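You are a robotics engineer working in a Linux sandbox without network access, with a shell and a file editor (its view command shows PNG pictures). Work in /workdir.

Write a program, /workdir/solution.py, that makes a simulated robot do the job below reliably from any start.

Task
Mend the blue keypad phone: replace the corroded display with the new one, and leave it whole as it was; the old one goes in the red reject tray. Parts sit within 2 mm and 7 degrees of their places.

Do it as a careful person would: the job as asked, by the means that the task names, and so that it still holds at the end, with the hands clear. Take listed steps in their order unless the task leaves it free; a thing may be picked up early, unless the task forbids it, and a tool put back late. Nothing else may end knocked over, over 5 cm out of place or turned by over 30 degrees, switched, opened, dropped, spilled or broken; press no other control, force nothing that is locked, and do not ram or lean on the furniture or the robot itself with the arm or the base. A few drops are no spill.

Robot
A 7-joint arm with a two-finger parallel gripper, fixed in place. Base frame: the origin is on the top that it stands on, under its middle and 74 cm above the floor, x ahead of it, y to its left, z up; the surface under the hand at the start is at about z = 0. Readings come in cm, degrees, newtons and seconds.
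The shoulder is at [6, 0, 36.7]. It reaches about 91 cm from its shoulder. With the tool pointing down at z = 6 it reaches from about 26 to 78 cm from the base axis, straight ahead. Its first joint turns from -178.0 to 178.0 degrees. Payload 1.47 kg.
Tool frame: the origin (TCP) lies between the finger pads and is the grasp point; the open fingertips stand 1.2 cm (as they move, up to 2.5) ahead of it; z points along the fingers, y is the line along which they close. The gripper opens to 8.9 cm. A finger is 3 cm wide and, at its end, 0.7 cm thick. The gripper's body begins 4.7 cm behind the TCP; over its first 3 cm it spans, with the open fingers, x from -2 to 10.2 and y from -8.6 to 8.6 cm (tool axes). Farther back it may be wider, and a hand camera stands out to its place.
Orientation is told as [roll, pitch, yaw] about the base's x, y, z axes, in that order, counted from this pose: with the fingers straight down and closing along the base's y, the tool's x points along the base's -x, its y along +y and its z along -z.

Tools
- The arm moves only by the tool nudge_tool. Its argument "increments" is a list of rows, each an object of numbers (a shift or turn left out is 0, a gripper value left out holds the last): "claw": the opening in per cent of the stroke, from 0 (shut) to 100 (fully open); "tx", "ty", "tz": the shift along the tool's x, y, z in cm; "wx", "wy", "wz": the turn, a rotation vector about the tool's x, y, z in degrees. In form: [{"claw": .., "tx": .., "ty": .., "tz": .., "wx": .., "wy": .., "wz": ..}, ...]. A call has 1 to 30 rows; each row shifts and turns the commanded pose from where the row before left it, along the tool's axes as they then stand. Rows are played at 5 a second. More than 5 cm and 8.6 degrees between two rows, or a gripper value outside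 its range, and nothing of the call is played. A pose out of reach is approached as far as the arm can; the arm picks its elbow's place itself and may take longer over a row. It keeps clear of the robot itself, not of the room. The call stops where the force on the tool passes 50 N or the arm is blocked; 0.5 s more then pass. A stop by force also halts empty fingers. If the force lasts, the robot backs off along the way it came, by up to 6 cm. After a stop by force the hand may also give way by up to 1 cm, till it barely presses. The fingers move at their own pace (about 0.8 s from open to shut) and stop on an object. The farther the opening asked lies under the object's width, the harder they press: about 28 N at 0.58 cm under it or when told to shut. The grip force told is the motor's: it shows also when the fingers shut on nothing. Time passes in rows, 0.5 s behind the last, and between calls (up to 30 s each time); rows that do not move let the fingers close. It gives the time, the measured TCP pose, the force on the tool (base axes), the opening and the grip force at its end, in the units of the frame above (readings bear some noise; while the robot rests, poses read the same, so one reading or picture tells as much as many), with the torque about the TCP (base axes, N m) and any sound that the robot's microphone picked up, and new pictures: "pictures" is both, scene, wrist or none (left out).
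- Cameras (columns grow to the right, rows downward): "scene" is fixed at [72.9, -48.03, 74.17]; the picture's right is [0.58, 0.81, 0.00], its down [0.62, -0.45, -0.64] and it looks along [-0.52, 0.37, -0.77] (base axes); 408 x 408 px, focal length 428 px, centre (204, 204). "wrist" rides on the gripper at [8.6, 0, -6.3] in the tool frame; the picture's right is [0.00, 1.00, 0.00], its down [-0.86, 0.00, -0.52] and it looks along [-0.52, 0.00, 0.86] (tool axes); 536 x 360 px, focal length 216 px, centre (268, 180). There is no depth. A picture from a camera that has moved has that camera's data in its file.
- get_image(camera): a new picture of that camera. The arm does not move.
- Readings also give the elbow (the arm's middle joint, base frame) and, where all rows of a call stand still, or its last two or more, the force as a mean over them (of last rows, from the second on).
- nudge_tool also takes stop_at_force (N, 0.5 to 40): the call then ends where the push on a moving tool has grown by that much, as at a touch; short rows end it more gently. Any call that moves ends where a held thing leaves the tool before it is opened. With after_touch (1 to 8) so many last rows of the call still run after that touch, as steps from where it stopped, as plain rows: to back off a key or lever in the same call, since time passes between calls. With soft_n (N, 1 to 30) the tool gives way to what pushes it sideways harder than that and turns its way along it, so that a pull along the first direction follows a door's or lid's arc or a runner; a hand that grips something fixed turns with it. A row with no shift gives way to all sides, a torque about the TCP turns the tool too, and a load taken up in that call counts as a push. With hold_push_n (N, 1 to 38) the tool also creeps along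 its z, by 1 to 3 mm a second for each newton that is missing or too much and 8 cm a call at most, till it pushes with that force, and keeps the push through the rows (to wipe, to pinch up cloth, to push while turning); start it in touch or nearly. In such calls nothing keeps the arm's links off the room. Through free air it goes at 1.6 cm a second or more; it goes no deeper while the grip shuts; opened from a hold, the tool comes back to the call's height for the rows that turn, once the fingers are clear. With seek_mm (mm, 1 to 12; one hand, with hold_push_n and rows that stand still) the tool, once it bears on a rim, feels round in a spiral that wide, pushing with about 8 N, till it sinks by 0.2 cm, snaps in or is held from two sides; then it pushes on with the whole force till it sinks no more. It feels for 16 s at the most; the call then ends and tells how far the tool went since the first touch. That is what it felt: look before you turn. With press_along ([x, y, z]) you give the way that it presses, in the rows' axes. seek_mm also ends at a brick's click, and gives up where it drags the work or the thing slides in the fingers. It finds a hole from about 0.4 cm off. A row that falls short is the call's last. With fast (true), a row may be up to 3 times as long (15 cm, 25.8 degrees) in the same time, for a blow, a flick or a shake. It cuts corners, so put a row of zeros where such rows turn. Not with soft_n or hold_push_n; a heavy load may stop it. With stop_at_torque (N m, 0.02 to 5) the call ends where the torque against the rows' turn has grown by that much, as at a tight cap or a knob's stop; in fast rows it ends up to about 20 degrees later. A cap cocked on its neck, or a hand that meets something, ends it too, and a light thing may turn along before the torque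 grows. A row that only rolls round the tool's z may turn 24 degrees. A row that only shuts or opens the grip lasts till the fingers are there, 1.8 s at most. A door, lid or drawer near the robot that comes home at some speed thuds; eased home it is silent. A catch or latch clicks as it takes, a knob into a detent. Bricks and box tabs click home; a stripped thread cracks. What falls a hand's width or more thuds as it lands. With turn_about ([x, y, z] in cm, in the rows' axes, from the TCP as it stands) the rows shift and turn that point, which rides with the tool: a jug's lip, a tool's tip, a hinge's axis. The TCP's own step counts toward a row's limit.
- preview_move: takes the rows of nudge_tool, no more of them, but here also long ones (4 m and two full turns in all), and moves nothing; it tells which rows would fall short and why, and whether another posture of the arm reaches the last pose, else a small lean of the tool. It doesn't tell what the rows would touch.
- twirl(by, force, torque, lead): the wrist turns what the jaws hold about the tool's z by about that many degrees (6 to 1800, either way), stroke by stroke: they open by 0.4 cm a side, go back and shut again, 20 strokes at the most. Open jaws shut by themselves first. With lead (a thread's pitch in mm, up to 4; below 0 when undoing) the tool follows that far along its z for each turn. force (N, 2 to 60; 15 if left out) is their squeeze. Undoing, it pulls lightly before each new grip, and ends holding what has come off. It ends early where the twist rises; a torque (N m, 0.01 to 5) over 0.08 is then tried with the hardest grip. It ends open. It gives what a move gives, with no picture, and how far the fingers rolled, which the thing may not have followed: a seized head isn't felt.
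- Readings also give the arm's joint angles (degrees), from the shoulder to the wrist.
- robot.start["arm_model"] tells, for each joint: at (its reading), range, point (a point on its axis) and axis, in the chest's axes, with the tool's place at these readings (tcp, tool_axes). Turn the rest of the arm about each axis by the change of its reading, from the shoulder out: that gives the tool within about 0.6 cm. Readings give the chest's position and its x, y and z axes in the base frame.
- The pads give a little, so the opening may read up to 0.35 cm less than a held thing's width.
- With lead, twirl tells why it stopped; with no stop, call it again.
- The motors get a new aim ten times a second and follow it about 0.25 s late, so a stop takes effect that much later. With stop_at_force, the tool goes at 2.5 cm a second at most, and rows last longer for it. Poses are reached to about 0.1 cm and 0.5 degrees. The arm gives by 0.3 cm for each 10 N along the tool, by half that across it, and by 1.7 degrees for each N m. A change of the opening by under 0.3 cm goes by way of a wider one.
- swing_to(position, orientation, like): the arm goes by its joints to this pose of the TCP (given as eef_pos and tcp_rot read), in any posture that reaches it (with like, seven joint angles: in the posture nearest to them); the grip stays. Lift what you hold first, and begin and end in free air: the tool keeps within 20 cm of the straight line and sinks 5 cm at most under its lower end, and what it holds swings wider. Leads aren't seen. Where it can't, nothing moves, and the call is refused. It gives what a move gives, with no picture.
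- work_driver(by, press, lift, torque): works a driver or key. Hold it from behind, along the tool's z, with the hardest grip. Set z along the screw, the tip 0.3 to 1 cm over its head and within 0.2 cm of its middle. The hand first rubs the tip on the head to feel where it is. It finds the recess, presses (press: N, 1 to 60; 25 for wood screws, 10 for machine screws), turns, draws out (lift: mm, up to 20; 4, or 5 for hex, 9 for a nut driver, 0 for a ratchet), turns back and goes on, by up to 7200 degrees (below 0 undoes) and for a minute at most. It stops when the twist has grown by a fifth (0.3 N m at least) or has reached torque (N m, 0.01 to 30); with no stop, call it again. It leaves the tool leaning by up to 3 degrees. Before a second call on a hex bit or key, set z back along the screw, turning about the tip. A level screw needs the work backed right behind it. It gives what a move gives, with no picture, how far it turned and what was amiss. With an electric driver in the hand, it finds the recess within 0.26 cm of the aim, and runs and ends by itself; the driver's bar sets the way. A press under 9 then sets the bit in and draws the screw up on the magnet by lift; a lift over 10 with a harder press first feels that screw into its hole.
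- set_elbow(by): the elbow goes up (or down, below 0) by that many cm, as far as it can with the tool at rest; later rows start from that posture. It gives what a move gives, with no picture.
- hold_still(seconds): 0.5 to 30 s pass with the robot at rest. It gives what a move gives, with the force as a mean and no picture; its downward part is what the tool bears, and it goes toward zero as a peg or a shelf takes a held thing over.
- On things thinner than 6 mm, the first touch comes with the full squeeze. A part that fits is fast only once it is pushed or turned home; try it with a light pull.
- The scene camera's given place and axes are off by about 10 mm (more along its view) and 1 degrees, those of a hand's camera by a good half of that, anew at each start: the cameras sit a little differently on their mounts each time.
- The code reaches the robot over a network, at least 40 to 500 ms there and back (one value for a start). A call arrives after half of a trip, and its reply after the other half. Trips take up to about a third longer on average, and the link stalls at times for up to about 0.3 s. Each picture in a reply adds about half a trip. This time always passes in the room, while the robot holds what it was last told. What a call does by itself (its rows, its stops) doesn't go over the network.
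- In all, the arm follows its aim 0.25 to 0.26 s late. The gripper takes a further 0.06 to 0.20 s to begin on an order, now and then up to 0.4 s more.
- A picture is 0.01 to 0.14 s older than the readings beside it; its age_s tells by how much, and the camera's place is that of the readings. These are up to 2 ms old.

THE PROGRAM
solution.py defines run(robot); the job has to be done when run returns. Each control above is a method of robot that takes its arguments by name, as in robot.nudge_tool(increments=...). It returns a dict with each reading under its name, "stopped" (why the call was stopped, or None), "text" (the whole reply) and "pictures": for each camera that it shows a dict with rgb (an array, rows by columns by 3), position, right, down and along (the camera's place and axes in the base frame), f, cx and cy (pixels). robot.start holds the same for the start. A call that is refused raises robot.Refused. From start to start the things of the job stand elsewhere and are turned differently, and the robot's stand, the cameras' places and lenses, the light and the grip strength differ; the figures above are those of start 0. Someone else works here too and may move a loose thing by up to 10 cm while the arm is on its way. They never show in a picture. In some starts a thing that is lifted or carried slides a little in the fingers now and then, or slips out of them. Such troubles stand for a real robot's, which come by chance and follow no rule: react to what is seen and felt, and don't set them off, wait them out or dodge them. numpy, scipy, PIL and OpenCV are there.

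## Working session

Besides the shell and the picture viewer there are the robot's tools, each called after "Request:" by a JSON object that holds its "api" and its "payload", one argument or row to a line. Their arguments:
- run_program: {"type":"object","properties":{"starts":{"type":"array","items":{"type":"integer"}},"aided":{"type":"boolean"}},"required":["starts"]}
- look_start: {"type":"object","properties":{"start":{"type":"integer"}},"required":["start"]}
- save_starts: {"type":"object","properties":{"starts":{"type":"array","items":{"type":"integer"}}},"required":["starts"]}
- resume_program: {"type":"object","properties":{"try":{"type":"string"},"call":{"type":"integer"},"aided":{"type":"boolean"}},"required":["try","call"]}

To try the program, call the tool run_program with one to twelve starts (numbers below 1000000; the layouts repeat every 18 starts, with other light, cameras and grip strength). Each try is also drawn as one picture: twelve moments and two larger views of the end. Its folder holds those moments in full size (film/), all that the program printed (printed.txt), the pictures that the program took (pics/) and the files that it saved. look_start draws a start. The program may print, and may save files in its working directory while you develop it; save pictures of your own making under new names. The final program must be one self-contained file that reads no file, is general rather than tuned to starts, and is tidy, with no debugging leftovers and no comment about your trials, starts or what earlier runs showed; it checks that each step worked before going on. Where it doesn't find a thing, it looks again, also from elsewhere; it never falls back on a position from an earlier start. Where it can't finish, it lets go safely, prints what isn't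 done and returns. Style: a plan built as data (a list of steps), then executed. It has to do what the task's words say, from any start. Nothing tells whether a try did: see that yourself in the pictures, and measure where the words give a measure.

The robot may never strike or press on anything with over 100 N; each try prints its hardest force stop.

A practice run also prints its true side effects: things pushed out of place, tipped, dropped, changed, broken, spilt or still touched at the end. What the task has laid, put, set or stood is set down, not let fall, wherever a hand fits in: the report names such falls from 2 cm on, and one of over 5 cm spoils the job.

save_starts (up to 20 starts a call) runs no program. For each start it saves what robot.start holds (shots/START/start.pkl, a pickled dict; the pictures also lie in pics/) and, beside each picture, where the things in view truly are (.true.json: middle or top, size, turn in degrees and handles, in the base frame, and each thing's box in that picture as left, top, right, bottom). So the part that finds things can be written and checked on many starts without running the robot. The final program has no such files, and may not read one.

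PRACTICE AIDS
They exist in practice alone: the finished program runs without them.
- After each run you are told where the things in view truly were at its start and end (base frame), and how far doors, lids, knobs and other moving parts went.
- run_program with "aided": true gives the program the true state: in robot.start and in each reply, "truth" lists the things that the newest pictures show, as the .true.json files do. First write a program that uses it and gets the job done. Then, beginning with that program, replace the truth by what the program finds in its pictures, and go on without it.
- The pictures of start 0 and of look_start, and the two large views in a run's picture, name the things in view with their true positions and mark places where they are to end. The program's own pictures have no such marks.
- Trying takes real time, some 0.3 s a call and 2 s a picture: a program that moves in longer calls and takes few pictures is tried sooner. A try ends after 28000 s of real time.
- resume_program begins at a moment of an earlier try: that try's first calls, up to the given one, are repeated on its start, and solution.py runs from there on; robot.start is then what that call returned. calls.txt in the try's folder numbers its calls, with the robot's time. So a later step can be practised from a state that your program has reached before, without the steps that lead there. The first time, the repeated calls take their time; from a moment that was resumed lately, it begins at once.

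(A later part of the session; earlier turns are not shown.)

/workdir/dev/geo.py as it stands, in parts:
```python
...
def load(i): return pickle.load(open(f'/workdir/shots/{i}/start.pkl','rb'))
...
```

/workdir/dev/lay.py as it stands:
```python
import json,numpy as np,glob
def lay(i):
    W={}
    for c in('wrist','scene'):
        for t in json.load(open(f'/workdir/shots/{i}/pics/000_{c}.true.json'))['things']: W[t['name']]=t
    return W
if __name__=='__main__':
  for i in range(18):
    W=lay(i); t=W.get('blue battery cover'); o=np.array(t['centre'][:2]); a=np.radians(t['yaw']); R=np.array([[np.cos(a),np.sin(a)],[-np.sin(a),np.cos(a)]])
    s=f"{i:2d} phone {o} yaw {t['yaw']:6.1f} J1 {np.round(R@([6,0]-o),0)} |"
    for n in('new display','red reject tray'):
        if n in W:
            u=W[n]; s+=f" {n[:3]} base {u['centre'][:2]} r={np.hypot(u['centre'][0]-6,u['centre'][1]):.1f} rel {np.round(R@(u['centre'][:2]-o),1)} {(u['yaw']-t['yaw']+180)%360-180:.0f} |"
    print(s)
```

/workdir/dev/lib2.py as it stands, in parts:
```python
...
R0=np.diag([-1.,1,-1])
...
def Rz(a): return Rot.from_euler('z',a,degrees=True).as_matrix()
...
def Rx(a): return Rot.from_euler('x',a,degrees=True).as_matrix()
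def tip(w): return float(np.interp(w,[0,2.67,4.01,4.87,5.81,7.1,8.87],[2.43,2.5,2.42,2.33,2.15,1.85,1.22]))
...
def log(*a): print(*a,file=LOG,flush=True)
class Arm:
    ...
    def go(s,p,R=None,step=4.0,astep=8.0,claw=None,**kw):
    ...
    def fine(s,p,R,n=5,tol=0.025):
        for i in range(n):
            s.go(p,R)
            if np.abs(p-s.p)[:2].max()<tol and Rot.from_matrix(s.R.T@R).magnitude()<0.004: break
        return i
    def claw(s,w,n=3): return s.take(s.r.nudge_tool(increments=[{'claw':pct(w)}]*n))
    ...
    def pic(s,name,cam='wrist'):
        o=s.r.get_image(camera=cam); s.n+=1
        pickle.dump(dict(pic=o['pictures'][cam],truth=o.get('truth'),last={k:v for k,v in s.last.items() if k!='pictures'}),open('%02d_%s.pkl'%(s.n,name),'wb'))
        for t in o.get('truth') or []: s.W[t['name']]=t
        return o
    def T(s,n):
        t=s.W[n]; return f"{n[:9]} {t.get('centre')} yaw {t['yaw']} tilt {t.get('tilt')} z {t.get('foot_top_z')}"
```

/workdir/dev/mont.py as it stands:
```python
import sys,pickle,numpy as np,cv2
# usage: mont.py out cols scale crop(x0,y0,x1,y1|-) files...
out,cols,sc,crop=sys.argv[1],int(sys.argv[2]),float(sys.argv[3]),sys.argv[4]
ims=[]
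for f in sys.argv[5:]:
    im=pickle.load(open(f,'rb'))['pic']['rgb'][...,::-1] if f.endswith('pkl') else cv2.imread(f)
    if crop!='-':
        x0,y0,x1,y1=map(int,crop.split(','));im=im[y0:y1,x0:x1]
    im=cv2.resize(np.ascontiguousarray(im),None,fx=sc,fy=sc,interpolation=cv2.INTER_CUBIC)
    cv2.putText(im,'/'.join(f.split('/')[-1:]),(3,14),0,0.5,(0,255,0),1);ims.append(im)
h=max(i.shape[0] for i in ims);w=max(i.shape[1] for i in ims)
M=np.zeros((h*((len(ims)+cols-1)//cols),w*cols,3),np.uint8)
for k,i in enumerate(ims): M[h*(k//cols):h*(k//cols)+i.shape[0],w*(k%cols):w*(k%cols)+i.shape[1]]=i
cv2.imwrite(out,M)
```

Request:
{"api": "resume_program", "payload": {
  "try": "013_start16",
  "call": 49,
  "aided": true
}}

```text
start 16: the program ran to its end; ended at 230 s after 125 calls; force stops 0; side effects: kp board is still touched; picture: runs/014_start16/film.png
truly, at the start (base frame, cm): new display middle [56.5, 7.8, 1.6], turned -32.0 degrees; phone fascia middle [35.0, 10.0, 2.2], turned 0.0 degrees; grey inner housing middle [35.0, 10.0, 2.7], turned 0.0 degrees; blue battery cover middle [35.0, 10.0, 3.7], turned 0.0 degrees; tray top [16.5, 14.2, 0.4], turned 15.0 degrees; leaflet middle [35.0, 32.4, 13.3], turned 0.0 degrees; small parts board middle [56.5, 7.8, 0.7], turned -32.0 degrees; red reject tray middle [16.5, 14.2, 1.0], turned 15.0 degrees
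truly, at the end (base frame, cm): keypad middle [37.6, 10.0, 2.2], turned 0.0 degrees; new display middle [56.5, 7.8, 1.6], turned -32.0 degrees; red circuit board middle [35.3, 9.9, 3.9], turned 0.0 degrees; round speaker middle [31.4, 9.8, 4.0], turned 0.0 degrees; purple keypad-phone battery middle [51.0, -1.8, 1.7], turned 0.0 degrees; phone fascia middle [35.0, 10.0, 2.2], turned 0.0 degrees; grey inner housing middle [49.2, -1.8, 0.9], turned 0.0 degrees; blue battery cover middle [34.9, -2.1, 0.4], turned 0.0 degrees; tray top [16.5, 14.2, 0.4], turned 15.0 degrees; red reject tray middle [16.5, 14.2, 1.0], turned 15.0 degrees; leaflet middle [35.0, 32.4, 13.3], turned 0.0 degrees; small parts board middle [56.5, 7.8, 0.7], turned -32.0 degrees
```

```bash
cd /workdir; cat runs/014_start16/log.txt | cut -c1-330
```

```text
[35.07 10.01  4.53]
cmd [0.   0.03 0.  ] got [ 0.01  0.   -0.01] [-0.1, 0.0, -179.9]
cmd [0.   0.06 0.  ] got [ 0.01  0.   -0.01] [-0.1, 0.0, -179.9]
cmd [0.   0.09 0.  ] got [ 0.07  0.06 -0.02] [-0.1, -0.1, -179.9]
cmd [0.   0.12 0.  ] got [ 0.07  0.06 -0.02] [-0.1, -0.1, -179.9]
cmd [0.   0.15 0.  ] got [ 0.07  0.06 -0.02] [-0.1, 0.0, -179.9]
cmd [0.   0.18 0.  ] got [ 0.04  0.22 -0.02] [-0.1, 0.0, -179.9]
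cmd [0.   0.21 0.  ] got [ 0.03  0.22 -0.02] [-0.1, -0.1, -179.9]
cmd [0.   0.18 0.  ] got [ 0.03  0.22 -0.02] [-0.1, -0.1, -179.9]
cmd [0.   0.15 0.  ] got [ 0.03  0.22 -0.02] [-0.1, -0.1, -179.9]
cmd [0.   0.12 0.  ] got [-0.02  0.14  0.07] [-0.1, -0.1, -179.9]
cmd [0.   0.09 0.  ] got [0.05 0.09 0.03] [-0.1, -0.1, -179.9]
cmd [0.   0.06 0.  ] got [0.04 0.09 0.03] [-0.1, 0.0, -179.9]
cmd [0.   0.03 0.  ] got [0.04 0.09 0.03] [-0.1, -0.1, -179.9]
cmd [0. 0. 0.] got [ 0.01 -0.03  0.02] [-0.1, -0.1, -179.9]
cmd [ 0.   -0.03  0.  ] got [ 0.01 -0.02  0.02] [-0.1, 0.0, -179.9]
cmd [ 0.   -0.06  0.  ] got [ 0.06 -0.06  0.05] [-0.1, -0.1, -180.0]
cmd [ 0.   -0.09  0.  ] got [ 0.06 -0.05  0.05] [-0.1, -0.1, -179.9]
cmd [ 0.   -0.12  0.  ] got [ 0.04 -0.17  0.05] [-0.1, 0.0, -179.9]
cmd [ 0.   -0.15  0.  ] got [ 0.04 -0.17  0.05] [-0.1, 0.0, -179.9]
cmd [ 0.   -0.18  0.  ] got [ 0.04 -0.17  0.05] [-0.1, -0.1, -179.9]
cmd [ 0.   -0.21  0.  ] got [ 0.08 -0.27  0.03] [-0.1, 0.0, -180.0]
cmd [ 0.   -0.18  0.  ] got [ 0.07 -0.26  0.03] [-0.1, -0.1, -179.9]
cmd [ 0.   -0.15  0.  ] got [ 0.02 -0.13  0.  ] [-0.1, -0.1, -179.9]
cmd [ 0.   -0.12  0.  ] got [ 0.04 -0.16  0.  ] [-0.1, -0.1, -179.9]
cmd [ 0.   -0.09  0.  ] got [ 0.04 -0.16  0.01] [-0.1, -0.1, -179.9]
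cmd [ 0.   -0.06  0.  ] got [ 0.04 -0.16  0.01] [-0.1, -0.1, -179.9]
cmd [ 0.   -0.03  0.  ] got [ 0.1  -0.07  0.01] [-0.1, -0.1, -179.9]
cmd [0. 0. 0.] got [ 0.01 -0.01 -0.01] [-0.1, 0.0, -179.9]
still [ 0.01 -0.02 -0.01] [-0.1, -0.1, -179.9]
still [ 0.01 -0.02 -0.01] [-0.1, -0.1, -179.9]
cmd [0.03 0.   0.  ] got [ 0.09 -0.05  0.01] [-0.1, -0.1, -179.9]
cmd [0.06 0.   0.  ] got [ 0.08 -0.04  0.01] [-0.1, -0.1, -179.9]
cmd [0.09 0.   0.  ] got [0.14 0.04 0.  ] [-0.1, -0.1, -179.9]
cmd [0.12 0.   0.  ] got [0.14 0.03 0.  ] [-0.1, -0.1, -179.9]
cmd [0.15 0.   0.  ] got [ 0.21 -0.06 -0.01] [-0.1, -0.1, -179.9]
cmd [0.18 0.   0.  ] got [ 0.21 -0.05 -0.01] [-0.1, 0.0, -179.9]
cmd [0.21 0.   0.  ] got [ 0.21 -0.05 -0.01] [-0.1, -0.1, -179.9]
cmd [0.18 0.   0.  ] got [ 0.21 -0.05 -0.01] [-0.1, 0.0, -179.9]
cmd [0.15 0.   0.  ] got [ 0.21 -0.05 -0.01] [-0.1, 0.0, -179.9]
cmd [0.12 0.   0.  ] got [ 0.21 -0.05 -0.01] [-0.1, -0.1, -179.9]
cmd [0.09 0.   0.  ] got [ 0.14  0.02 -0.03] [-0.1, 0.0, -179.9]
cmd [0.06 0.   0.  ] got [ 0.14  0.02 -0.04] [-0.1, -0.1, -179.9]
cmd [0.03 0.   0.  ] got [ 0.14  0.02 -0.04] [-0.1, -0.1, -179.9]
cmd [0. 0. 0.] got [0.02 0.01 0.07] [-0.1, 0.0, -179.9]
cmd [-0.03  0.    0.  ] got [0.01 0.02 0.02] [-0.1, 0.0, -179.9]
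cmd [-0.06  0.    0.  ] got [0.   0.02 0.02] [-0.1, -0.1, -179.9]
cmd [-0.09  0.    0.  ] got [-0.07  0.07  0.04] [-0.1, 0.0, -179.9]
cmd [-0.12  0.    0.  ] got [-0.07  0.08  0.03] [-0.1, -0.1, -179.9]
cmd [-0.15  0.    0.  ] got [-0.12 -0.02  0.03] [-0.1, -0.1, -179.9]
cmd [-0.18  0.    0.  ] got [-0.11 -0.02  0.03] [-0.1, 0.0, -179.9]
cmd [-0.21  0.    0.  ] got [-0.11 -0.01  0.03] [-0.1, -0.1, -179.9]
cmd [-0.18  0.    0.  ] got [-0.11 -0.01  0.03] [-0.1, -0.1, -179.9]
cmd [-0.15  0.    0.  ] got [-0.11 -0.01  0.03] [-0.1, -0.1, -179.9]
cmd [-0.12  0.    0.  ] got [-0.11 -0.01  0.03] [-0.1, -0.1, -179.9]
cmd [-0.09  0.    0.  ] got [-0.11 -0.01  0.03] [-0.1, -0.1, -179.9]
cmd [-0.06  0.    0.  ] got [0.01 0.02 0.01] [-0.1, -0.1, -179.9]
cmd [-0.03  0.    0.  ] got [0.   0.01 0.01] [-0.1, 0.0, -179.9]
cmd [0. 0. 0.] got [0.01 0.01 0.01] [-0.1, -0.1, -179.9]
still [0.   0.01 0.01] [-0.1, 0.0, -179.9]
still [0.   0.01 0.01] [-0.1, -0.1, -179.9]
cmd [0.   0.   0.03] got [ 0.01 -0.01  0.1 ] [-0.1, -0.1, -179.9]
cmd [0.   0.   0.06] got [0.   0.   0.09] [-0.1, -0.1, -179.9]
cmd [0.   0.   0.09] got [0.01 0.   0.09] [-0.1, 0.0, -179.9]
cmd [0.   0.   0.12] got [0.01 0.   0.09] [-0.1, 0.0, -179.9]
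cmd [0.   0.   0.15] got [ 0.01 -0.03  0.2 ] [-0.1, -0.1, -179.9]
cmd [0.   0.   0.18] got [ 0.01 -0.02  0.19] [-0.1, -0.1, -179.9]
cmd [0.   0.   0.21] got [ 0.02 -0.02  0.2 ] [-0.1, 0.0, -179.9]
cmd [0.   0.   0.18] got [ 0.02 -0.02  0.2 ] [-0.1, 0.0, -179.9]
cmd [0.   0.   0.15] got [ 0.01 -0.02  0.19] [-0.1, -0.1, -179.9]
cmd [0.   0.   0.12] got [ 0.02 -0.02  0.19] [-0.1, -0.1, -179.9]
cmd [0.   0.   0.09] got [-0.01  0.01  0.07] [-0.1, -0.1, -179.9]
cmd [0.   0.   0.06] got [ 0.01 -0.01  0.08] [-0.1, 0.0, -179.9]
cmd [0.   0.   0.03] got [ 0.   -0.01  0.08] [-0.1, -0.1, -179.9]
cmd [0. 0. 0.] got [ 0.   -0.01  0.08] [-0.1, -0.1, -179.9]
cmd [ 0.    0.   -0.03] got [ 0.01 -0.01 -0.03] [-0.1, 0.0, -179.9]
cmd [ 0.    0.   -0.06] got [ 0.01 -0.01 -0.03] [-0.1, -0.1, -179.9]
cmd [ 0.    0.   -0.09] got [ 0.01 -0.01 -0.03] [-0.1, -0.1, -179.9]
cmd [ 0.    0.   -0.12] got [ 0.01 -0.01 -0.03] [-0.1, -0.1, -179.9]
cmd [ 0.    0.   -0.15] got [ 0.02  0.01 -0.15] [-0.1, -0.1, -179.9]
cmd [ 0.    0.   -0.18] got [ 0.02  0.02 -0.14] [-0.1, 0.0, -179.9]
cmd [ 0.    0.   -0.21] got [ 0.01  0.02 -0.15] [-0.1, -0.1, -179.9]
cmd [ 0.    0.   -0.18] got [ 0.02  0.02 -0.15] [-0.1, -0.1, -179.9]
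cmd [ 0.    0.   -0.15] got [ 0.02  0.02 -0.15] [-0.1, -0.1, -179.9]
cmd [ 0.    0.   -0.12] got [ 0.02  0.02 -0.15] [-0.1, -0.1, -179.9]
cmd [ 0.    0.   -0.09] got [ 0.01  0.02 -0.06] [-0.1, 0.0, -179.9]
cmd [ 0.    0.   -0.06] got [ 0.    0.01 -0.06] [-0.1, -0.1, -179.9]
cmd [ 0.    0.   -0.03] got [ 0.01  0.01 -0.06] [-0.1, 0.0, -179.9]
cmd [0. 0. 0.] got [ 0.01  0.01 -0.06] [-0.1, 0.0, -179.9]
still [ 0.01  0.01 -0.06] [-0.1, 0.0, -179.9]
still [ 0.01  0.01 -0.06] [-0.1, 0.0, -179.9]
board (0.15, 0, 0) touch [ 0.24 -0.04  0.27] seek [ 0.04 -0.04 -0.05] [0.6, -0.6, 1.4] yaw 0.0 8.3 s stopped in row 3: it sank and bears again, or is held from two sides; the commanded pose is now the measured one ['the tool went since the first touch: [-0.2, 0.0, -0.29]']
    [35.17  9.92  5.78] red circu [35.2, 9.9, 4.0] yaw 0.0 tilt 0 z [3.7, 4.2] round spe [31.3, 9.9, 4.1] yaw 0.0 tilt 0 z [3.9, 4.4]
board (-0.2, 0, 0) touch [-0.19  0.03  0.26] seek [ 0.    0.06 -0.04] [0.6, -1.4, 0.5] yaw -0.2 9.6 s stopped in row 3: it sank and bears again, or is held from two sides; the commanded pose is now the measured one ['the tool went since the first touch: [0.17, 0.02, -0.28]']
    [35.01 10.12  5.79] red circu [35.0, 10.1, 4.0] yaw 0.0 tilt 0 z [3.8, 4.2] round spe [31.1, 10.1, 4.2] yaw 0.0 tilt 0 z [3.9, 4.4]
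board (0, 0.2, 0) touch [-0.02  0.11  0.23] seek [ 0.03 -0.04 -0.08] [0.0, 0.3, 0.7] yaw -0.2 8.4 s stopped in row 3: it sank and bears again, or is held from two sides; the commanded pose is now the measured one ['the tool went since the first touch: [0.03, -0.16, -0.27]']
    [35.12  9.98  5.73] red circu [35.1, 10.0, 3.9] yaw 0.0 tilt 0 z [3.7, 4.2] round spe [31.2, 10.0, 4.1] yaw 0.0 tilt 0 z [3.9, 4.4]
board (0.15, -0.15, 1) touch [ 0.23 -0.17  0.19] seek [-0.02 -0.47  0.23] [2.0, 0.9, 4.0] yaw -0.4 16.9 s None ['the tool went since the first touch: [-0.25, -0.28, 0.03]']
    [34.73  9.4   5.9 ] red circu [34.7, 9.4, 4.2] yaw 0.0 tilt 2 z [3.8, 4.5] round spe [30.8, 9.4, 4.3] yaw 0.0 tilt 2 z [4.0, 4.6]
board (0, 0, 0) touch [ 0.02 -0.04 -0.08] seek [ 0.05 -0.01 -0.16] [-4.1, 2.9, 9.6] yaw 0.4 17.0 s None ['the tool went since the first touch: [0.03, -0.01, -0.04]']
    [35.36  9.89  5.58] red circu [35.3, 9.9, 3.9] yaw 0.0 tilt 0 z [3.6, 4.1] round spe [31.4, 9.8, 4.0] yaw 0.0 tilt 0 z [3.8, 4.3]
```

```bash
cd /workdir; cat > dev/e13.py <<'E'
def run(robot):
    a=Arm(robot); R=Rz(180)@R0; o=np.array([35.,10,0])
    def P(x,y,z): return o+[x,y,z]
    def grab(src,w,up=1.2):
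        a.go(src+[0,0,2+tip(w)],R,claw=w+.8); a.fine(src+[0,0,tip(w)+.5],R,n=1); a.fine(src+[0,0,tip(w)],R,n=2); a.claw(w-0.6); h=a.p.copy()
        log('grab',h-o,a.last['width'],a.last['finger_force'])
        a.go(a.p+[0,0,up],R,step=0.1); return h
    h=a.p.copy(); a.go(a.p+[0,0,1.2],R,step=0.1)
    for dx,dy,da in [(.1,0,0),(-.15,0,0),(.2,0,0),(0,.12,0),(0,-.2,0),(.1,.1,2),(0,0,0)]:
        Rr=Rz(da)@R; q=h+[dx,dy,0]
        a.go(q+[0,0,.7],Rr); a.go(a.p-[0,0,1.5],step=0.1,stop_at_force=2.5); e1=a.p-h
        a.claw(4.6); a.go(a.p+[0,0,1.5]); a.pic('rel'); log('disp',(dx,dy,da),'touch',e1,a.T('corroded display'))
        if dx or dy:
            c=np.array(a.W['corroded display']['centre']); h2=grab(np.array([c[0],c[1],2.15]),3.8); h=P(-3,0,0)+[h2[0]-c[0],0,h2[2]]
    def carry(dst,zc,w):
        a.go([a.p[0],a.p[1],zc+tip(w)],R); a.go([dst[0],dst[1],zc+tip(w)],R)
    a.go(a.p+[0,0,3]); carry(P(16,-12,0),5,4.5); a.pic('x'); c=np.array(a.W['red circuit board']['centre']); log(a.T('red circuit board'))
    h2=grab(np.array([c[0]-.1,c[1],1.7]),4.5); carry(o,4,4.5)
    for k in range(6):
        a.fine(P(0,0,2.15+tip(4.5)+.6),R,n=2); a.go(a.p-[0,0,1.5],step=0.1,stop_at_force=2.5); log('board',a.p-o)
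        if a.p[2]<4.68: break
    a.claw(5.3); a.go(a.p+[0,0,3]); a.pic('x'); log(a.T('red circuit board'))
    def trials(name,h,offs,**kw):
        for dx,dy,da in offs:
            Rr=Rz(da)@R; q=h+[dx,dy,0]
            a.go(q+[0,0,1.3],Rr); a.fine(q+[0,0,1.],Rr,n=2); e0=a.p-h; a.pic('near'); log('   ',a.p,a.T(name))
            a.go(a.p-[0,0,1.5],step=0.1,stop_at_force=2.5); e1=a.p-h
            a.go(a.p-[0,0,1.],step=0.1,stop_at_force=12,**kw); e2=a.p-h; s=a.heard
            a.pic('pressed')
            log(name,(dx,dy,da),'above',e0,'touch',e1,'press',e2,a.last['contact_force'],s,a.T(name))
            a.go(a.p+[0,0,1.5],step=0.13)
    O=[(0,0,0),(.12,0,0),(-.2,0,0),(0,.12,0),(0,-.2,0),(0,0,1.5),(.3,0,0)]
    carry(P(14,-12,0),5,5.4); a.pic('x'); c=np.array(a.W['grey inner housing']['centre'])
    h2=grab(np.array([c[0],c[1],.4]),5.4); carry(o,5,5.4); h=P(0,0,2.3+tip(5.4))
    trials('grey inner housing',h,O)
    a.fine(h+[0,0,1.],R,n=2); a.go(a.p-[0,0,1.5],step=0.1,stop_at_force=15); a.claw(6.3); a.go(a.p+[0,0,4])
    carry(P(0,-12,0),6,5.6); a.pic('x'); c=np.array(a.W['blue battery cover']['centre'])
    h2=grab(np.array([c[0],c[1],.1]),5.6); carry(o,5,5.6); h=P(0,0,3.4+tip(5.6))
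    trials('blue battery cover',h,O)
E
cat dev/lib2.py dev/e13.py > solution.py
```

```text
(no output)
```

Request:
{"api": "resume_program", "payload": {
  "try": "013_start16",
  "call": 193,
  "aided": true
}}

```text
start 16: the program ran to its end; ended at 496 s after 229 calls; force stops 0; side effects: kp cover is still touched; picture: runs/015_start16/film.png
truly, at the start (base frame, cm): new display middle [56.5, 7.8, 1.6], turned -32.0 degrees; phone fascia middle [35.0, 10.0, 2.2], turned 0.0 degrees; grey inner housing middle [35.0, 10.0, 2.7], turned 0.0 degrees; blue battery cover middle [35.0, 10.0, 3.7], turned 0.0 degrees; tray top [16.5, 14.2, 0.4], turned 15.0 degrees; leaflet middle [35.0, 32.4, 13.3], turned 0.0 degrees; small parts board middle [56.5, 7.8, 0.7], turned -32.0 degrees; red reject tray middle [16.5, 14.2, 1.0], turned 15.0 degrees
truly, at the end (base frame, cm): new display middle [56.5, 7.8, 1.6], turned -32.0 degrees; phone fascia middle [35.0, 10.0, 2.2], turned 0.0 degrees; grey inner housing middle [35.0, 10.0, 2.7], turned 0.0 degrees; blue battery cover middle [35.3, 10.0, 5.2], turned 0.0 degrees; tray top [16.5, 14.2, 0.4], turned 15.0 degrees; red reject tray middle [16.5, 14.2, 1.0], turned 15.0 degrees; leaflet middle [35.0, 32.4, 13.3], turned 0.0 degrees; small parts board middle [56.5, 7.8, 0.7], turned -32.0 degrees
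```

```bash
cd /workdir; cat runs/015_start16/log.txt | cut -c1-250
```

```text
disp (0.1, 0, 0) touch [ 0.1  -0.02  0.19] corroded  [32.0, 10.0, 2.2] yaw 0.0 tilt 0 z [2.0, 2.5]
grab [-2.96  0.05  4.61] 3.76 14.1
disp (-0.15, 0, 0) touch [-0.06 -0.01  0.06] corroded  [32.0, 10.0, 2.2] yaw 0.0 tilt 0 z [2.0, 2.5]
grab [-3.04 -0.01  4.56] 3.81 14.0
disp (0.2, 0, 0) touch [0.25 0.01 0.23] corroded  [32.3, 10.0, 2.3] yaw 0.0 tilt 3 z [2.0, 2.7]
grab [-2.69  0.02  4.6 ] 3.81 13.8
disp (0, 0.12, 0) touch [-0.02  0.09  0.1 ] corroded  [32.0, 10.0, 2.2] yaw 0.0 tilt 0 z [2.0, 2.5]
grab [-3.07  0.02  4.63] 3.81 14.0
disp (0, -0.2, 0) touch [ 0.01 -0.22  0.26] corroded  [32.0, 9.8, 2.3] yaw 0.0 tilt 3 z [2.0, 2.7]
grab [-2.93 -0.24  4.65] 3.8 13.8
disp (0.1, 0.1, 2) touch [0.12 0.08 0.07] corroded  [32.0, 10.0, 2.2] yaw 0.0 tilt 0 z [2.0, 2.5]
grab [-2.98 -0.03  4.59] 3.83 14.2
disp (0, 0, 0) touch [ 0.03 -0.01  0.02] corroded  [32.0, 10.0, 2.2] yaw 0.0 tilt 0 z [2.0, 2.5]
red circu [51.0, -2.0, 2.2] yaw 0.0 tilt 0 z [2.0, 2.4]
grab [ 15.87 -12.04   4.07] 4.52 16.3
board [-0.06 -0.02  4.54]
red circu [35.1, 10.0, 2.7] yaw 0.0 tilt 0 z [2.5, 2.9]
grab [ 14.26 -11.79   2.66] 5.42 16.0
    [35.03  9.94  5.51] grey inne [35.0, 10.0, 3.7] yaw 0.0 tilt 0 z [2.9, 4.6]
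   EV ['heard: snap']
grey inner housing (0, 0, 0) above [ 0.03 -0.06  0.98] touch [ 0.03 -0.05  0.11] press [ 0.04  0.02 -0.01] [0.4, 0.4, 1.4] ['heard: snap'] grey inne [35.0, 10.0, 2.7] yaw 0.0 tilt 0 z [1.9, 3.6]
   EV ['heard: pop']
    [35.1  10.09  5.49] grey inne [35.0, 10.1, 3.7] yaw 0.0 tilt 1 z [2.8, 4.6]
   EV ['heard: snap']
grey inner housing (0.12, 0, 0) above [0.1  0.09 0.96] touch [0.06 0.04 0.  ] press [ 0.06  0.04 -0.01] [-1.8, -1.7, 1.2] [] grey inne [35.0, 10.0, 2.7] yaw 0.0 tilt 0 z [1.9, 3.6]
   EV ['heard: pop']
    [34.79  9.96  5.57] grey inne [34.7, 9.9, 3.8] yaw 0.0 tilt 0 z [2.9, 4.6]
   EV ['heard: snap']
grey inner housing (-0.2, 0, 0) above [-0.21 -0.04  1.04] touch [-0.13  0.    0.09] press [ 0.05  0.   -0.03] [3.1, 2.9, -2.1] ['heard: snap'] grey inne [35.0, 10.0, 2.7] yaw 0.0 tilt 0 z [1.9, 3.6]
   EV ['heard: pop']
    [34.95 10.13  5.49] grey inne [34.9, 10.1, 3.7] yaw 0.0 tilt 1 z [2.8, 4.6]
   EV ['heard: snap']
grey inner housing (0, 0.12, 0) above [-0.05  0.13  0.96] touch [0.01 0.07 0.12] press [ 0.05  0.03 -0.03] [2.4, -2.4, -0.4] ['heard: snap'] grey inne [35.0, 10.0, 2.7] yaw 0.0 tilt 0 z [1.9, 3.6]
   EV ['heard: pop']
    [34.96  9.78  5.47] grey inne [34.9, 9.8, 3.7] yaw 0.0 tilt 1 z [2.8, 4.6]
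   EV ['heard: snap']
grey inner housing (0, -0.2, 0) above [-0.04 -0.22  0.94] touch [-0.03 -0.22  0.69] press [ 0.01 -0.19  0.03] [0.6, 1.2, 0.2] ['heard: snap'] grey inne [35.0, 9.8, 2.8] yaw 0.0 tilt 0 z [1.9, 3.6]
   EV ['heard: pop']
    [35.02  9.94  5.6 ] grey inne [34.9, 9.9, 3.8] yaw 1.0 tilt 1 z [2.9, 4.7]
grey inner housing (0, 0, 1.5) above [ 0.02 -0.06  1.07] touch [0.01 0.01 0.07] press [0.05 0.03 0.02] [-0.4, -0.3, 3.8] [] grey inne [35.0, 10.0, 2.8] yaw 1.0 tilt 0 z [2.0, 3.7]
    [35.22  9.94  5.52] grey inne [35.2, 10.0, 3.8] yaw 0.0 tilt 0 z [2.9, 4.6]
   EV ['heard: snap']
grey inner housing (0.3, 0, 0) above [ 0.22 -0.06  0.99] touch [0.15 0.04 0.2 ] press [ 0.07  0.03 -0.06] [-2.8, -1.6, -3.2] ['heard: snap'] grey inne [35.0, 10.0, 2.7] yaw 0.0 tilt 0 z [1.9, 3.6]
   EV ['heard: pop']
   EV ['heard: snap']
grab [ -0.19 -12.1    2.26] 5.57 13.4
    [35.03 10.01  6.63] blue batt [35.1, 10.0, 4.8] yaw 0.0 tilt 0 z [4.4, 5.2]
   EV ['heard: snap']
blue battery cover (0, 0, 0) above [0.03 0.01 1.04] touch [-0.07  0.02 -0.03] press [-0.07  0.02 -0.04] [1.1, -0.7, -0.1] [] blue batt [35.0, 10.0, 3.7] yaw 0.0 tilt 0 z [3.3, 4.1]
   EV ['heard: pop']
    [35.12 10.02  6.56] blue batt [35.2, 10.0, 4.7] yaw 0.0 tilt 1 z [4.3, 5.1]
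   EV ['heard: snap']
blue battery cover (0.12, 0, 0) above [0.12 0.02 0.97] touch [0.   0.02 0.01] press [-0.03  0.   -0.09] [-0.5, 1.6, -2.9] [] blue batt [35.0, 10.0, 3.7] yaw 0.0 tilt 0 z [3.3, 4.1]
   EV ['heard: pop']
    [34.75  9.95  6.59] blue batt [34.8, 10.0, 4.8] yaw 0.0 tilt 1 z [4.4, 5.2]
   EV ['heard: snap']
blue battery cover (-0.2, 0, 0) above [-0.25 -0.05  1.  ] touch [-0.05  0.   -0.12] press [-0.05  0.   -0.13] [1.5, 1.3, 0.2] [] blue batt [35.0, 10.0, 3.7] yaw 0.0 tilt 0 z [3.3, 4.1]
   EV ['heard: pop']
    [35.02 10.16  6.56] blue batt [35.0, 10.2, 4.8] yaw 0.0 tilt 1 z [4.3, 5.2]
   EV ['heard: snap']
blue battery cover (0, 0.12, 0) above [0.02 0.16 0.97] touch [-0.03  0.01 -0.12] press [-0.03  0.01 -0.14] [-0.7, -0.8, 0.4] [] blue batt [35.0, 10.0, 3.7] yaw 0.0 tilt 0 z [3.3, 4.1]
   EV ['heard: pop']
    [34.95  9.82  6.55] blue batt [35.0, 9.8, 4.8] yaw 0.0 tilt 0 z [4.4, 5.2]
   EV ['heard: snap']
blue battery cover (0, -0.2, 0) above [-0.05 -0.18  0.96] touch [-0.03 -0.15 -0.02] press [-0.03  0.01 -0.15] [-1.6, 4.4, 0.0] ['heard: snap'] blue batt [35.0, 10.0, 3.7] yaw 0.0 tilt 0 z [3.3, 4.1]
   EV ['heard: pop']
    [35.1  10.08  6.6 ] blue batt [35.1, 10.1, 4.9] yaw 2.0 tilt 0 z [4.4, 5.3]
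   EV ['heard: snap']
blue battery cover (0, 0, 1.5) above [0.1  0.08 1.01] touch [-0.03  0.03 -0.17] press [-0.03  0.03 -0.18] [0.2, -0.6, 0.6] [] blue batt [35.0, 10.0, 3.7] yaw 2.0 tilt 0 z [3.3, 4.1]
   EV ['heard: pop']
    [35.34 10.06  6.58] blue batt [35.3, 10.0, 4.9] yaw 0.0 tilt 0 z [4.5, 5.2]
blue battery cover (0.3, 0, 0) above [0.34 0.06 0.99] touch [0.32 0.06 0.02] press [ 0.33  0.07 -0.11] [0.2, -0.5, 1.3] [] blue batt [35.3, 10.1, 3.8] yaw 0.0 tilt 1 z [3.3, 4.3]
```

```bash
cd /workdir; python3 - <<'E'
import pickle,glob
for f in ['runs/010_start11/25_up.pkl','runs/010_start11/28_left.pkl','runs/010_start11/21_up.pkl','runs/010_start0/21_up.pkl','runs/010_start0/08_left.pkl','runs/010_start0/25_up.pkl']:
    d=pickle.load(open(f,'rb')); print(f)
    for t in d['truth']:
        if any(k in t['name'] for k in('speaker','battery','housing','circuit')): print('   ',t['name'],t['centre'],t['size'],t['yaw'],t['tilt'])
E
cat > dev/e14.py <<'E'
def run(robot):
    a=Arm(robot); R=Rz(180)@R0; o=np.array([35.,10,0])
    def P(x,y,z): return o+[x,y,z]
    def grab(src,w,up=1.2):
        a.go(src+[0,0,2+tip(w)],R,claw=w+.8); a.fine(src+[0,0,tip(w)+.5],R,n=1); a.fine(src+[0,0,tip(w)],R,n=2); a.claw(w-0.6); h=a.p.copy()
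        a.go(a.p+[0,0,up],R,step=0.1); return h
    w=a.last['width']; names=['red circuit board','round speaker'] if w<5 else ['grey inner housing','purple keypad-phone battery']
    if MODE=='tilt':
        a.go(a.p+[0,0,1.2],R,step=0.1); a.go(P(0,-5,16))
        for ang in(15,30,45,60,80):
            a.go(P(0,-5,16),Rx(-ang)@R); a.pic('tilt'); log(ang,[a.T(n) for n in names])
    else:
        a.go(a.p+[0,0,1.8 if w>5 else 1.2],R,step=0.1); a.go(a.p+[0,-MODE,0],step=1.5); a.claw(w+1); a.go(P(0,-5,11)); a.pic('drop'); log([a.T(n) for n in names])
E
(cat dev/lib2.py; echo "MODE='tilt'"; cat dev/e14.py) > solution.py
```

```text
runs/010_start11/25_up.pkl
    red circuit board [13.5, -35.5, 4.6] [11.2, 4.5, 0.4] -85.0 1
    grey inner housing [-2.5, -37.4, 1.5] [12.2, 5.4, 1.7] -141.0 173
    blue battery cover [3.8, -31.8, 1.0] [12.2, 5.6, 0.8] -78.0 9
runs/010_start11/28_left.pkl
    red circuit board [16.6, -32.5, 1.8] [11.2, 4.5, 0.4] -88.0 19
    round speaker [14.1, -33.5, 1.1] [1.8, 1.8, 0.5] 11.0 180
    grey inner housing [-2.5, -37.4, 1.5] [12.2, 5.4, 1.7] -141.0 173
    blue battery cover [3.8, -31.8, 1.0] [12.2, 5.6, 0.8] -78.0 9
runs/010_start11/21_up.pkl
    red circuit board [9.6, -36.3, 2.8] [11.2, 4.5, 0.4] -99.0 1
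    round speaker [14.5, -33.5, 1.1] [1.8, 1.8, 0.5] 13.0 180
    grey inner housing [-2.5, -37.4, 1.6] [12.2, 5.4, 1.7] -141.0 173
    blue battery cover [3.8, -31.8, 1.1] [12.2, 5.6, 0.8] -78.0 5
runs/010_start0/21_up.pkl
    red circuit board [52.2, -21.6, 1.6] [11.2, 4.5, 0.4] 2.0 15
    round speaker [48.5, -21.7, 2.8] [1.8, 1.8, 0.5] 2.0 15
    purple keypad-phone battery [46.7, -20.0, 2.0] [5.4, 3.8, 0.6] 5.0 4
    grey inner housing [44.8, -20.1, 1.3] [12.2, 5.4, 1.7] 5.0 4
    blue battery cover [34.8, -22.6, 0.4] [12.2, 5.6, 0.8] -2.0 0
runs/010_start0/08_left.pkl
    red circuit board [35.1, -10.0, 2.7] [11.2, 4.5, 0.4] 0.0 0
    purple keypad-phone battery [46.9, -20.2, 2.0] [5.4, 3.8, 0.6] 4.0 4
    grey inner housing [45.0, -20.3, 1.3] [12.2, 5.4, 1.7] 4.0 4
    blue battery cover [35.0, -22.7, 0.4] [12.2, 5.6, 0.8] -3.0 0
runs/010_start0/25_up.pkl
    red circuit board [53.9, -22.0, 1.3] [11.2, 4.5, 0.4] -1.0 12
    round speaker [50.1, -22.0, 2.3] [1.8, 1.8, 0.5] 9.0 12
    purple keypad-phone battery [46.2, -21.5, 2.0] [5.4, 3.8, 0.6] 0.0 4
    grey inner housing [44.4, -21.5, 1.3] [12.2, 5.4, 1.7] 0.0 4
    blue battery cover [34.4, -23.5, 0.4] [12.2, 5.6, 0.8] -3.0 0
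```

Request:
{"api": "resume_program", "payload": {
  "try": "013_start16",
  "call": 49,
  "aided": true
}}

```text
start 16: the program ran to its end; ended at 64 s after 12 calls; force stops 0; side effects: kp board is still touched; picture: runs/016_start16/film.png
truly, at the start (base frame, cm): new display middle [56.5, 7.8, 1.6], turned -32.0 degrees; phone fascia middle [35.0, 10.0, 2.2], turned 0.0 degrees; grey inner housing middle [35.0, 10.0, 2.7], turned 0.0 degrees; blue battery cover middle [35.0, 10.0, 3.7], turned 0.0 degrees; tray top [16.5, 14.2, 0.4], turned 15.0 degrees; leaflet middle [35.0, 32.4, 13.3], turned 0.0 degrees; small parts board middle [56.5, 7.8, 0.7], turned -32.0 degrees; red reject tray middle [16.5, 14.2, 1.0], turned 15.0 degrees
truly, at the end (base frame, cm): keypad middle [37.6, 10.0, 2.2], turned 0.0 degrees; new display middle [56.5, 7.8, 1.6], turned -32.0 degrees; red circuit board middle [34.9, 3.2, 15.7], turned 0.0 degrees; round speaker middle [31.0, 3.4, 15.7], turned -1.0 degrees; purple keypad-phone battery middle [51.0, -1.8, 1.7], turned 0.0 degrees; phone fascia middle [35.0, 10.0, 2.2], turned 0.0 degrees; grey inner housing middle [49.2, -1.8, 0.9], turned 0.0 degrees; blue battery cover middle [34.9, -2.1, 0.4], turned 0.0 degrees; corroded display middle [32.0, 10.0, 2.2], turned 0.0 degrees; tray top [16.5, 14.2, 0.4], turned 15.0 degrees; red reject tray middle [16.5, 14.2, 1.0], turned 15.0 degrees; small parts board middle [56.5, 7.8, 0.7], turned -32.0 degrees; leaflet middle [35.0, 32.6, 13.3], turned 0.0 degrees
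```

Request:
{"api": "resume_program", "payload": {
  "try": "013_start16",
  "call": 33,
  "aided": true
}}

```text
start 16: the program ran to its end; ended at 45 s after 12 calls; force stops 0; side effects: kp housing is still touched; picture: runs/017_start16/film.png
truly, at the start (base frame, cm): new display middle [56.5, 7.8, 1.6], turned -32.0 degrees; phone fascia middle [35.0, 10.0, 2.2], turned 0.0 degrees; grey inner housing middle [35.0, 10.0, 2.7], turned 0.0 degrees; blue battery cover middle [35.0, 10.0, 3.7], turned 0.0 degrees; tray top [16.5, 14.2, 0.4], turned 15.0 degrees; leaflet middle [35.0, 32.4, 13.3], turned 0.0 degrees; small parts board middle [56.5, 7.8, 0.7], turned -32.0 degrees; red reject tray middle [16.5, 14.2, 1.0], turned 15.0 degrees
truly, at the end (base frame, cm): new display middle [56.5, 7.8, 1.6], turned -32.0 degrees; red circuit board middle [35.1, 10.0, 2.7], turned 0.0 degrees; purple keypad-phone battery middle [36.9, 4.2, 15.9], turned 0.0 degrees; phone fascia middle [35.0, 10.0, 2.2], turned 0.0 degrees; grey inner housing middle [35.1, 3.4, 15.8], turned 0.0 degrees; blue battery cover middle [34.9, -2.1, 0.4], turned 0.0 degrees; tray top [16.5, 14.2, 0.4], turned 15.0 degrees; red reject tray middle [16.5, 14.2, 1.0], turned 15.0 degrees; small parts board middle [56.5, 7.8, 0.7], turned -32.0 degrees; leaflet middle [35.0, 32.6, 13.3], turned 0.0 degrees
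```

```bash
cd /workdir; cat runs/016_start16/log.txt runs/017_start16/log.txt | cut -c1-220; (cat dev/lib2.py; echo "MODE=3.6"; cat dev/e14.py) > solution.py
```

```text
15 ['red circu [35.0, 4.4, 14.1] yaw 0.0 tilt 16 z [13.3, 15.0]', 'round spe [31.2, 4.5, 14.3] yaw 0.0 tilt 16 z [13.8, 14.8]']
30 ['red circu [35.0, 4.1, 14.5] yaw 0.0 tilt 30 z [13.1, 15.8]', 'round spe [31.2, 4.2, 14.6] yaw 0.0 tilt 30 z [14.0, 15.3]']
45 ['red circu [34.9, 3.7, 14.7] yaw 0.0 tilt 45 z [12.9, 16.5]', 'round spe [31.0, 3.9, 14.8] yaw 0.0 tilt 45 z [14.0, 15.6]']
60 ['red circu [35.1, 3.4, 15.1] yaw 0.0 tilt 60 z [13.0, 17.1]', 'round spe [31.2, 3.6, 15.2] yaw 0.0 tilt 60 z [14.3, 16.1]']
80 ['red circu [34.9, 3.2, 15.7] yaw 0.0 tilt 80 z [13.5, 18.0]', 'round spe [31.0, 3.4, 15.7] yaw -1.0 tilt 80 z [14.7, 16.7]']
   EV ['heard: pop']
15 ['grey inne [35.1, 4.4, 14.3] yaw 0.0 tilt 15 z [12.7, 15.9]', 'purple ke [36.9, 4.7, 15.2] yaw 0.0 tilt 15 z [14.4, 16.0]']
30 ['grey inne [35.1, 4.1, 14.5] yaw 0.0 tilt 30 z [12.4, 16.6]', 'purple ke [37.0, 4.6, 15.2] yaw 0.0 tilt 30 z [14.0, 16.4]']
45 ['grey inne [35.1, 3.7, 14.7] yaw 0.0 tilt 45 z [12.2, 17.3]', 'purple ke [36.9, 4.3, 15.3] yaw 0.0 tilt 45 z [13.8, 16.9]']
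60 ['grey inne [35.0, 3.4, 15.1] yaw 0.0 tilt 60 z [12.3, 17.8]', 'purple ke [36.9, 4.2, 15.5] yaw 0.0 tilt 60 z [13.7, 17.3]']
   EV ['the wrist leant on something, up to 11 N']
80 ['grey inne [35.1, 3.4, 15.8] yaw 0.0 tilt 80 z [13.0, 18.6]', 'purple ke [36.9, 4.2, 15.9] yaw 0.0 tilt 80 z [14.0, 17.8]']
```

Request:
{"api": "resume_program", "payload": {
  "try": "013_start16",
  "call": 49,
  "aided": true
}}

```text
start 16: the program ran to its end; ended at 61 s after 5 calls; force stops 0; side effects: none; picture: runs/018_start16/film.png
truly, at the start (base frame, cm): new display middle [56.5, 7.8, 1.6], turned -32.0 degrees; phone fascia middle [35.0, 10.0, 2.2], turned 0.0 degrees; grey inner housing middle [35.0, 10.0, 2.7], turned 0.0 degrees; blue battery cover middle [35.0, 10.0, 3.7], turned 0.0 degrees; tray top [16.5, 14.2, 0.4], turned 15.0 degrees; leaflet middle [35.0, 32.4, 13.3], turned 0.0 degrees; small parts board middle [56.5, 7.8, 0.7], turned -32.0 degrees; red reject tray middle [16.5, 14.2, 1.0], turned 15.0 degrees
truly, at the end (base frame, cm): keypad middle [37.6, 10.0, 2.2], turned 0.0 degrees; new display middle [56.5, 7.8, 1.6], turned -32.0 degrees; red circuit board middle [35.1, 4.4, 0.8], turned 0.0 degrees; round speaker middle [31.2, 4.3, 1.0], turned 0.0 degrees; purple keypad-phone battery middle [51.0, -1.8, 1.7], turned 0.0 degrees; phone fascia middle [35.0, 10.0, 2.2], turned 0.0 degrees; grey inner housing middle [49.2, -1.8, 0.9], turned 0.0 degrees; blue battery cover middle [34.9, -2.1, 0.4], turned 0.0 degrees; corroded display middle [32.0, 10.0, 2.2], turned 0.0 degrees; red reject tray middle [16.5, 14.2, 1.0], turned 15.0 degrees; small parts board middle [56.5, 7.8, 0.7], turned -32.0 degrees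; leaflet middle [35.0, 32.4, 13.3], turned 0.0 degrees
```

Request:
{"api": "resume_program", "payload": {
  "try": "013_start16",
  "call": 33,
  "aided": true
}}

```text
start 16: the program ran to its end; ended at 43 s after 5 calls; force stops 0; side effects: none; picture: runs/019_start16/film.png
truly, at the start (base frame, cm): new display middle [56.5, 7.8, 1.6], turned -32.0 degrees; phone fascia middle [35.0, 10.0, 2.2], turned 0.0 degrees; grey inner housing middle [35.0, 10.0, 2.7], turned 0.0 degrees; blue battery cover middle [35.0, 10.0, 3.7], turned 0.0 degrees; tray top [16.5, 14.2, 0.4], turned 15.0 degrees; leaflet middle [35.0, 32.4, 13.3], turned 0.0 degrees; small parts board middle [56.5, 7.8, 0.7], turned -32.0 degrees; red reject tray middle [16.5, 14.2, 1.0], turned 15.0 degrees
truly, at the end (base frame, cm): new display middle [56.5, 7.8, 1.6], turned -32.0 degrees; red circuit board middle [35.1, 10.0, 2.7], turned 0.0 degrees; round speaker middle [31.2, 10.0, 2.9], turned 0.0 degrees; purple keypad-phone battery middle [36.9, 2.9, 2.2], turned 0.0 degrees; phone fascia middle [35.0, 10.0, 2.2], turned 0.0 degrees; grey inner housing middle [35.1, 3.1, 1.3], turned 0.0 degrees; blue battery cover middle [34.9, -2.9, 0.4], turned -1.0 degrees; red reject tray middle [16.5, 14.2, 1.0], turned 15.0 degrees; small parts board middle [56.5, 7.8, 0.7], turned -32.0 degrees; leaflet middle [35.0, 32.4, 13.3], turned 0.0 degrees
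```

```bash
cd /workdir; cat runs/018_start16/log.txt runs/019_start16/log.txt | cut -c1-220; python3 dev/mont.py a.png 2 1.5 - runs/018_start16/*.pkl runs/019_start16/*.pkl
```

```text
['red circu [35.1, 4.4, 0.8] yaw 0.0 tilt 17 z [0.0, 1.7]', 'round spe [31.2, 4.3, 1.0] yaw 0.0 tilt 17 z [0.5, 1.5]']
   EV ['heard: pop']
['grey inne [35.1, 3.1, 1.3] yaw 0.0 tilt 10 z [0.0, 2.6]', 'purple ke [36.9, 2.9, 2.2] yaw 0.0 tilt 10 z [1.6, 2.8]']
```

View /workdir/a.png

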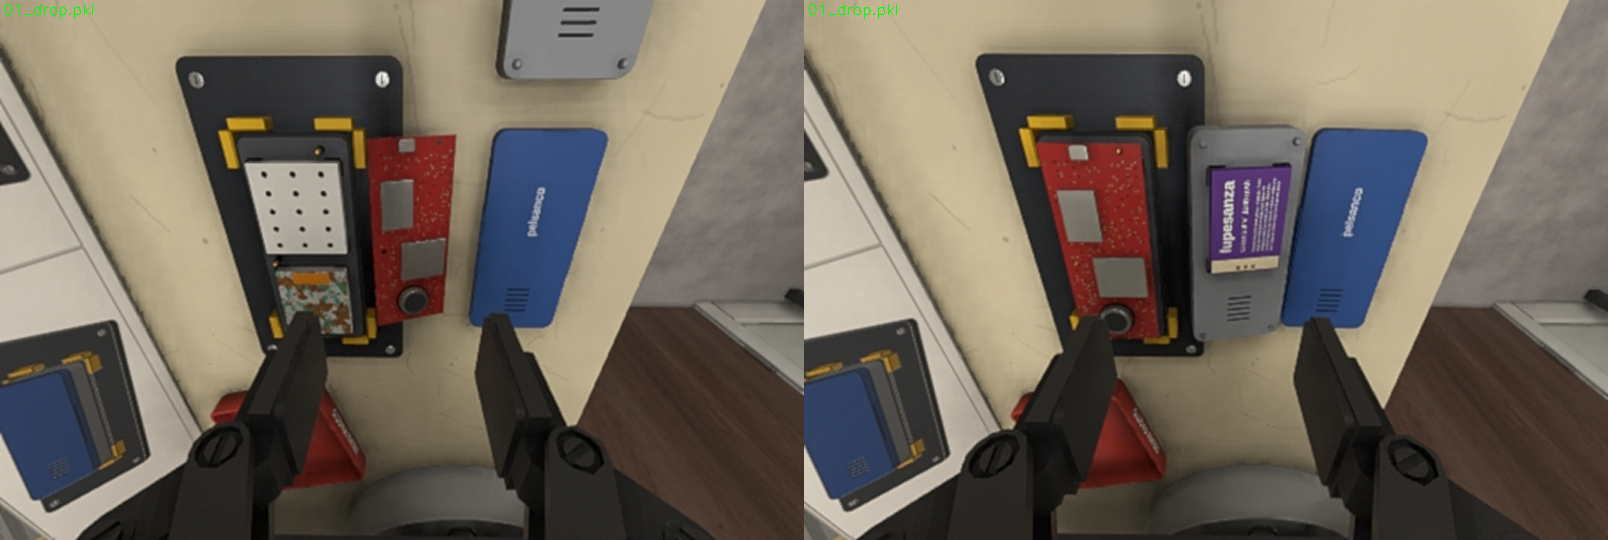

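```bash
cd /workdir; python3 - <<'E'
import sys; sys.path.insert(0,'dev')
from lay import *
for i in range(18):
    W=lay(i); t=W.get('blue battery cover'); o=np.array(t['centre'][:2]); a=np.radians(t['yaw']); R=np.array([[np.cos(a),np.sin(a)],[-np.sin(a),np.cos(a)]])
    u=W['leaflet']; print(i,np.round(R@(u['centre'][:2]-o),1),u['size'],u['yaw']-t['yaw'], [k for k in W if k not in('leaflet','tray','red reject tray','new display','small parts board','blue battery cover','grey inner housing','phone fascia')], W['small parts board']['centre'],W['new display']['centre'])
E
python3 dev/mont.py a.png 2 2 - shots/9/pics/000_scene.png shots/9/pics/000_wrist.png shots/17/pics/000_scene.png shots/11/pics/000_scene.png
```

```text
0 [ 1.  21.2] [42.0, 19.3, 26.5] 0.0 [] [54.2, -9.5, 0.7] [54.2, -9.5, 1.6]Traceback (most recent call last):
  File "<stdin>", line 5, in <module>
KeyError: 'leaflet'
```

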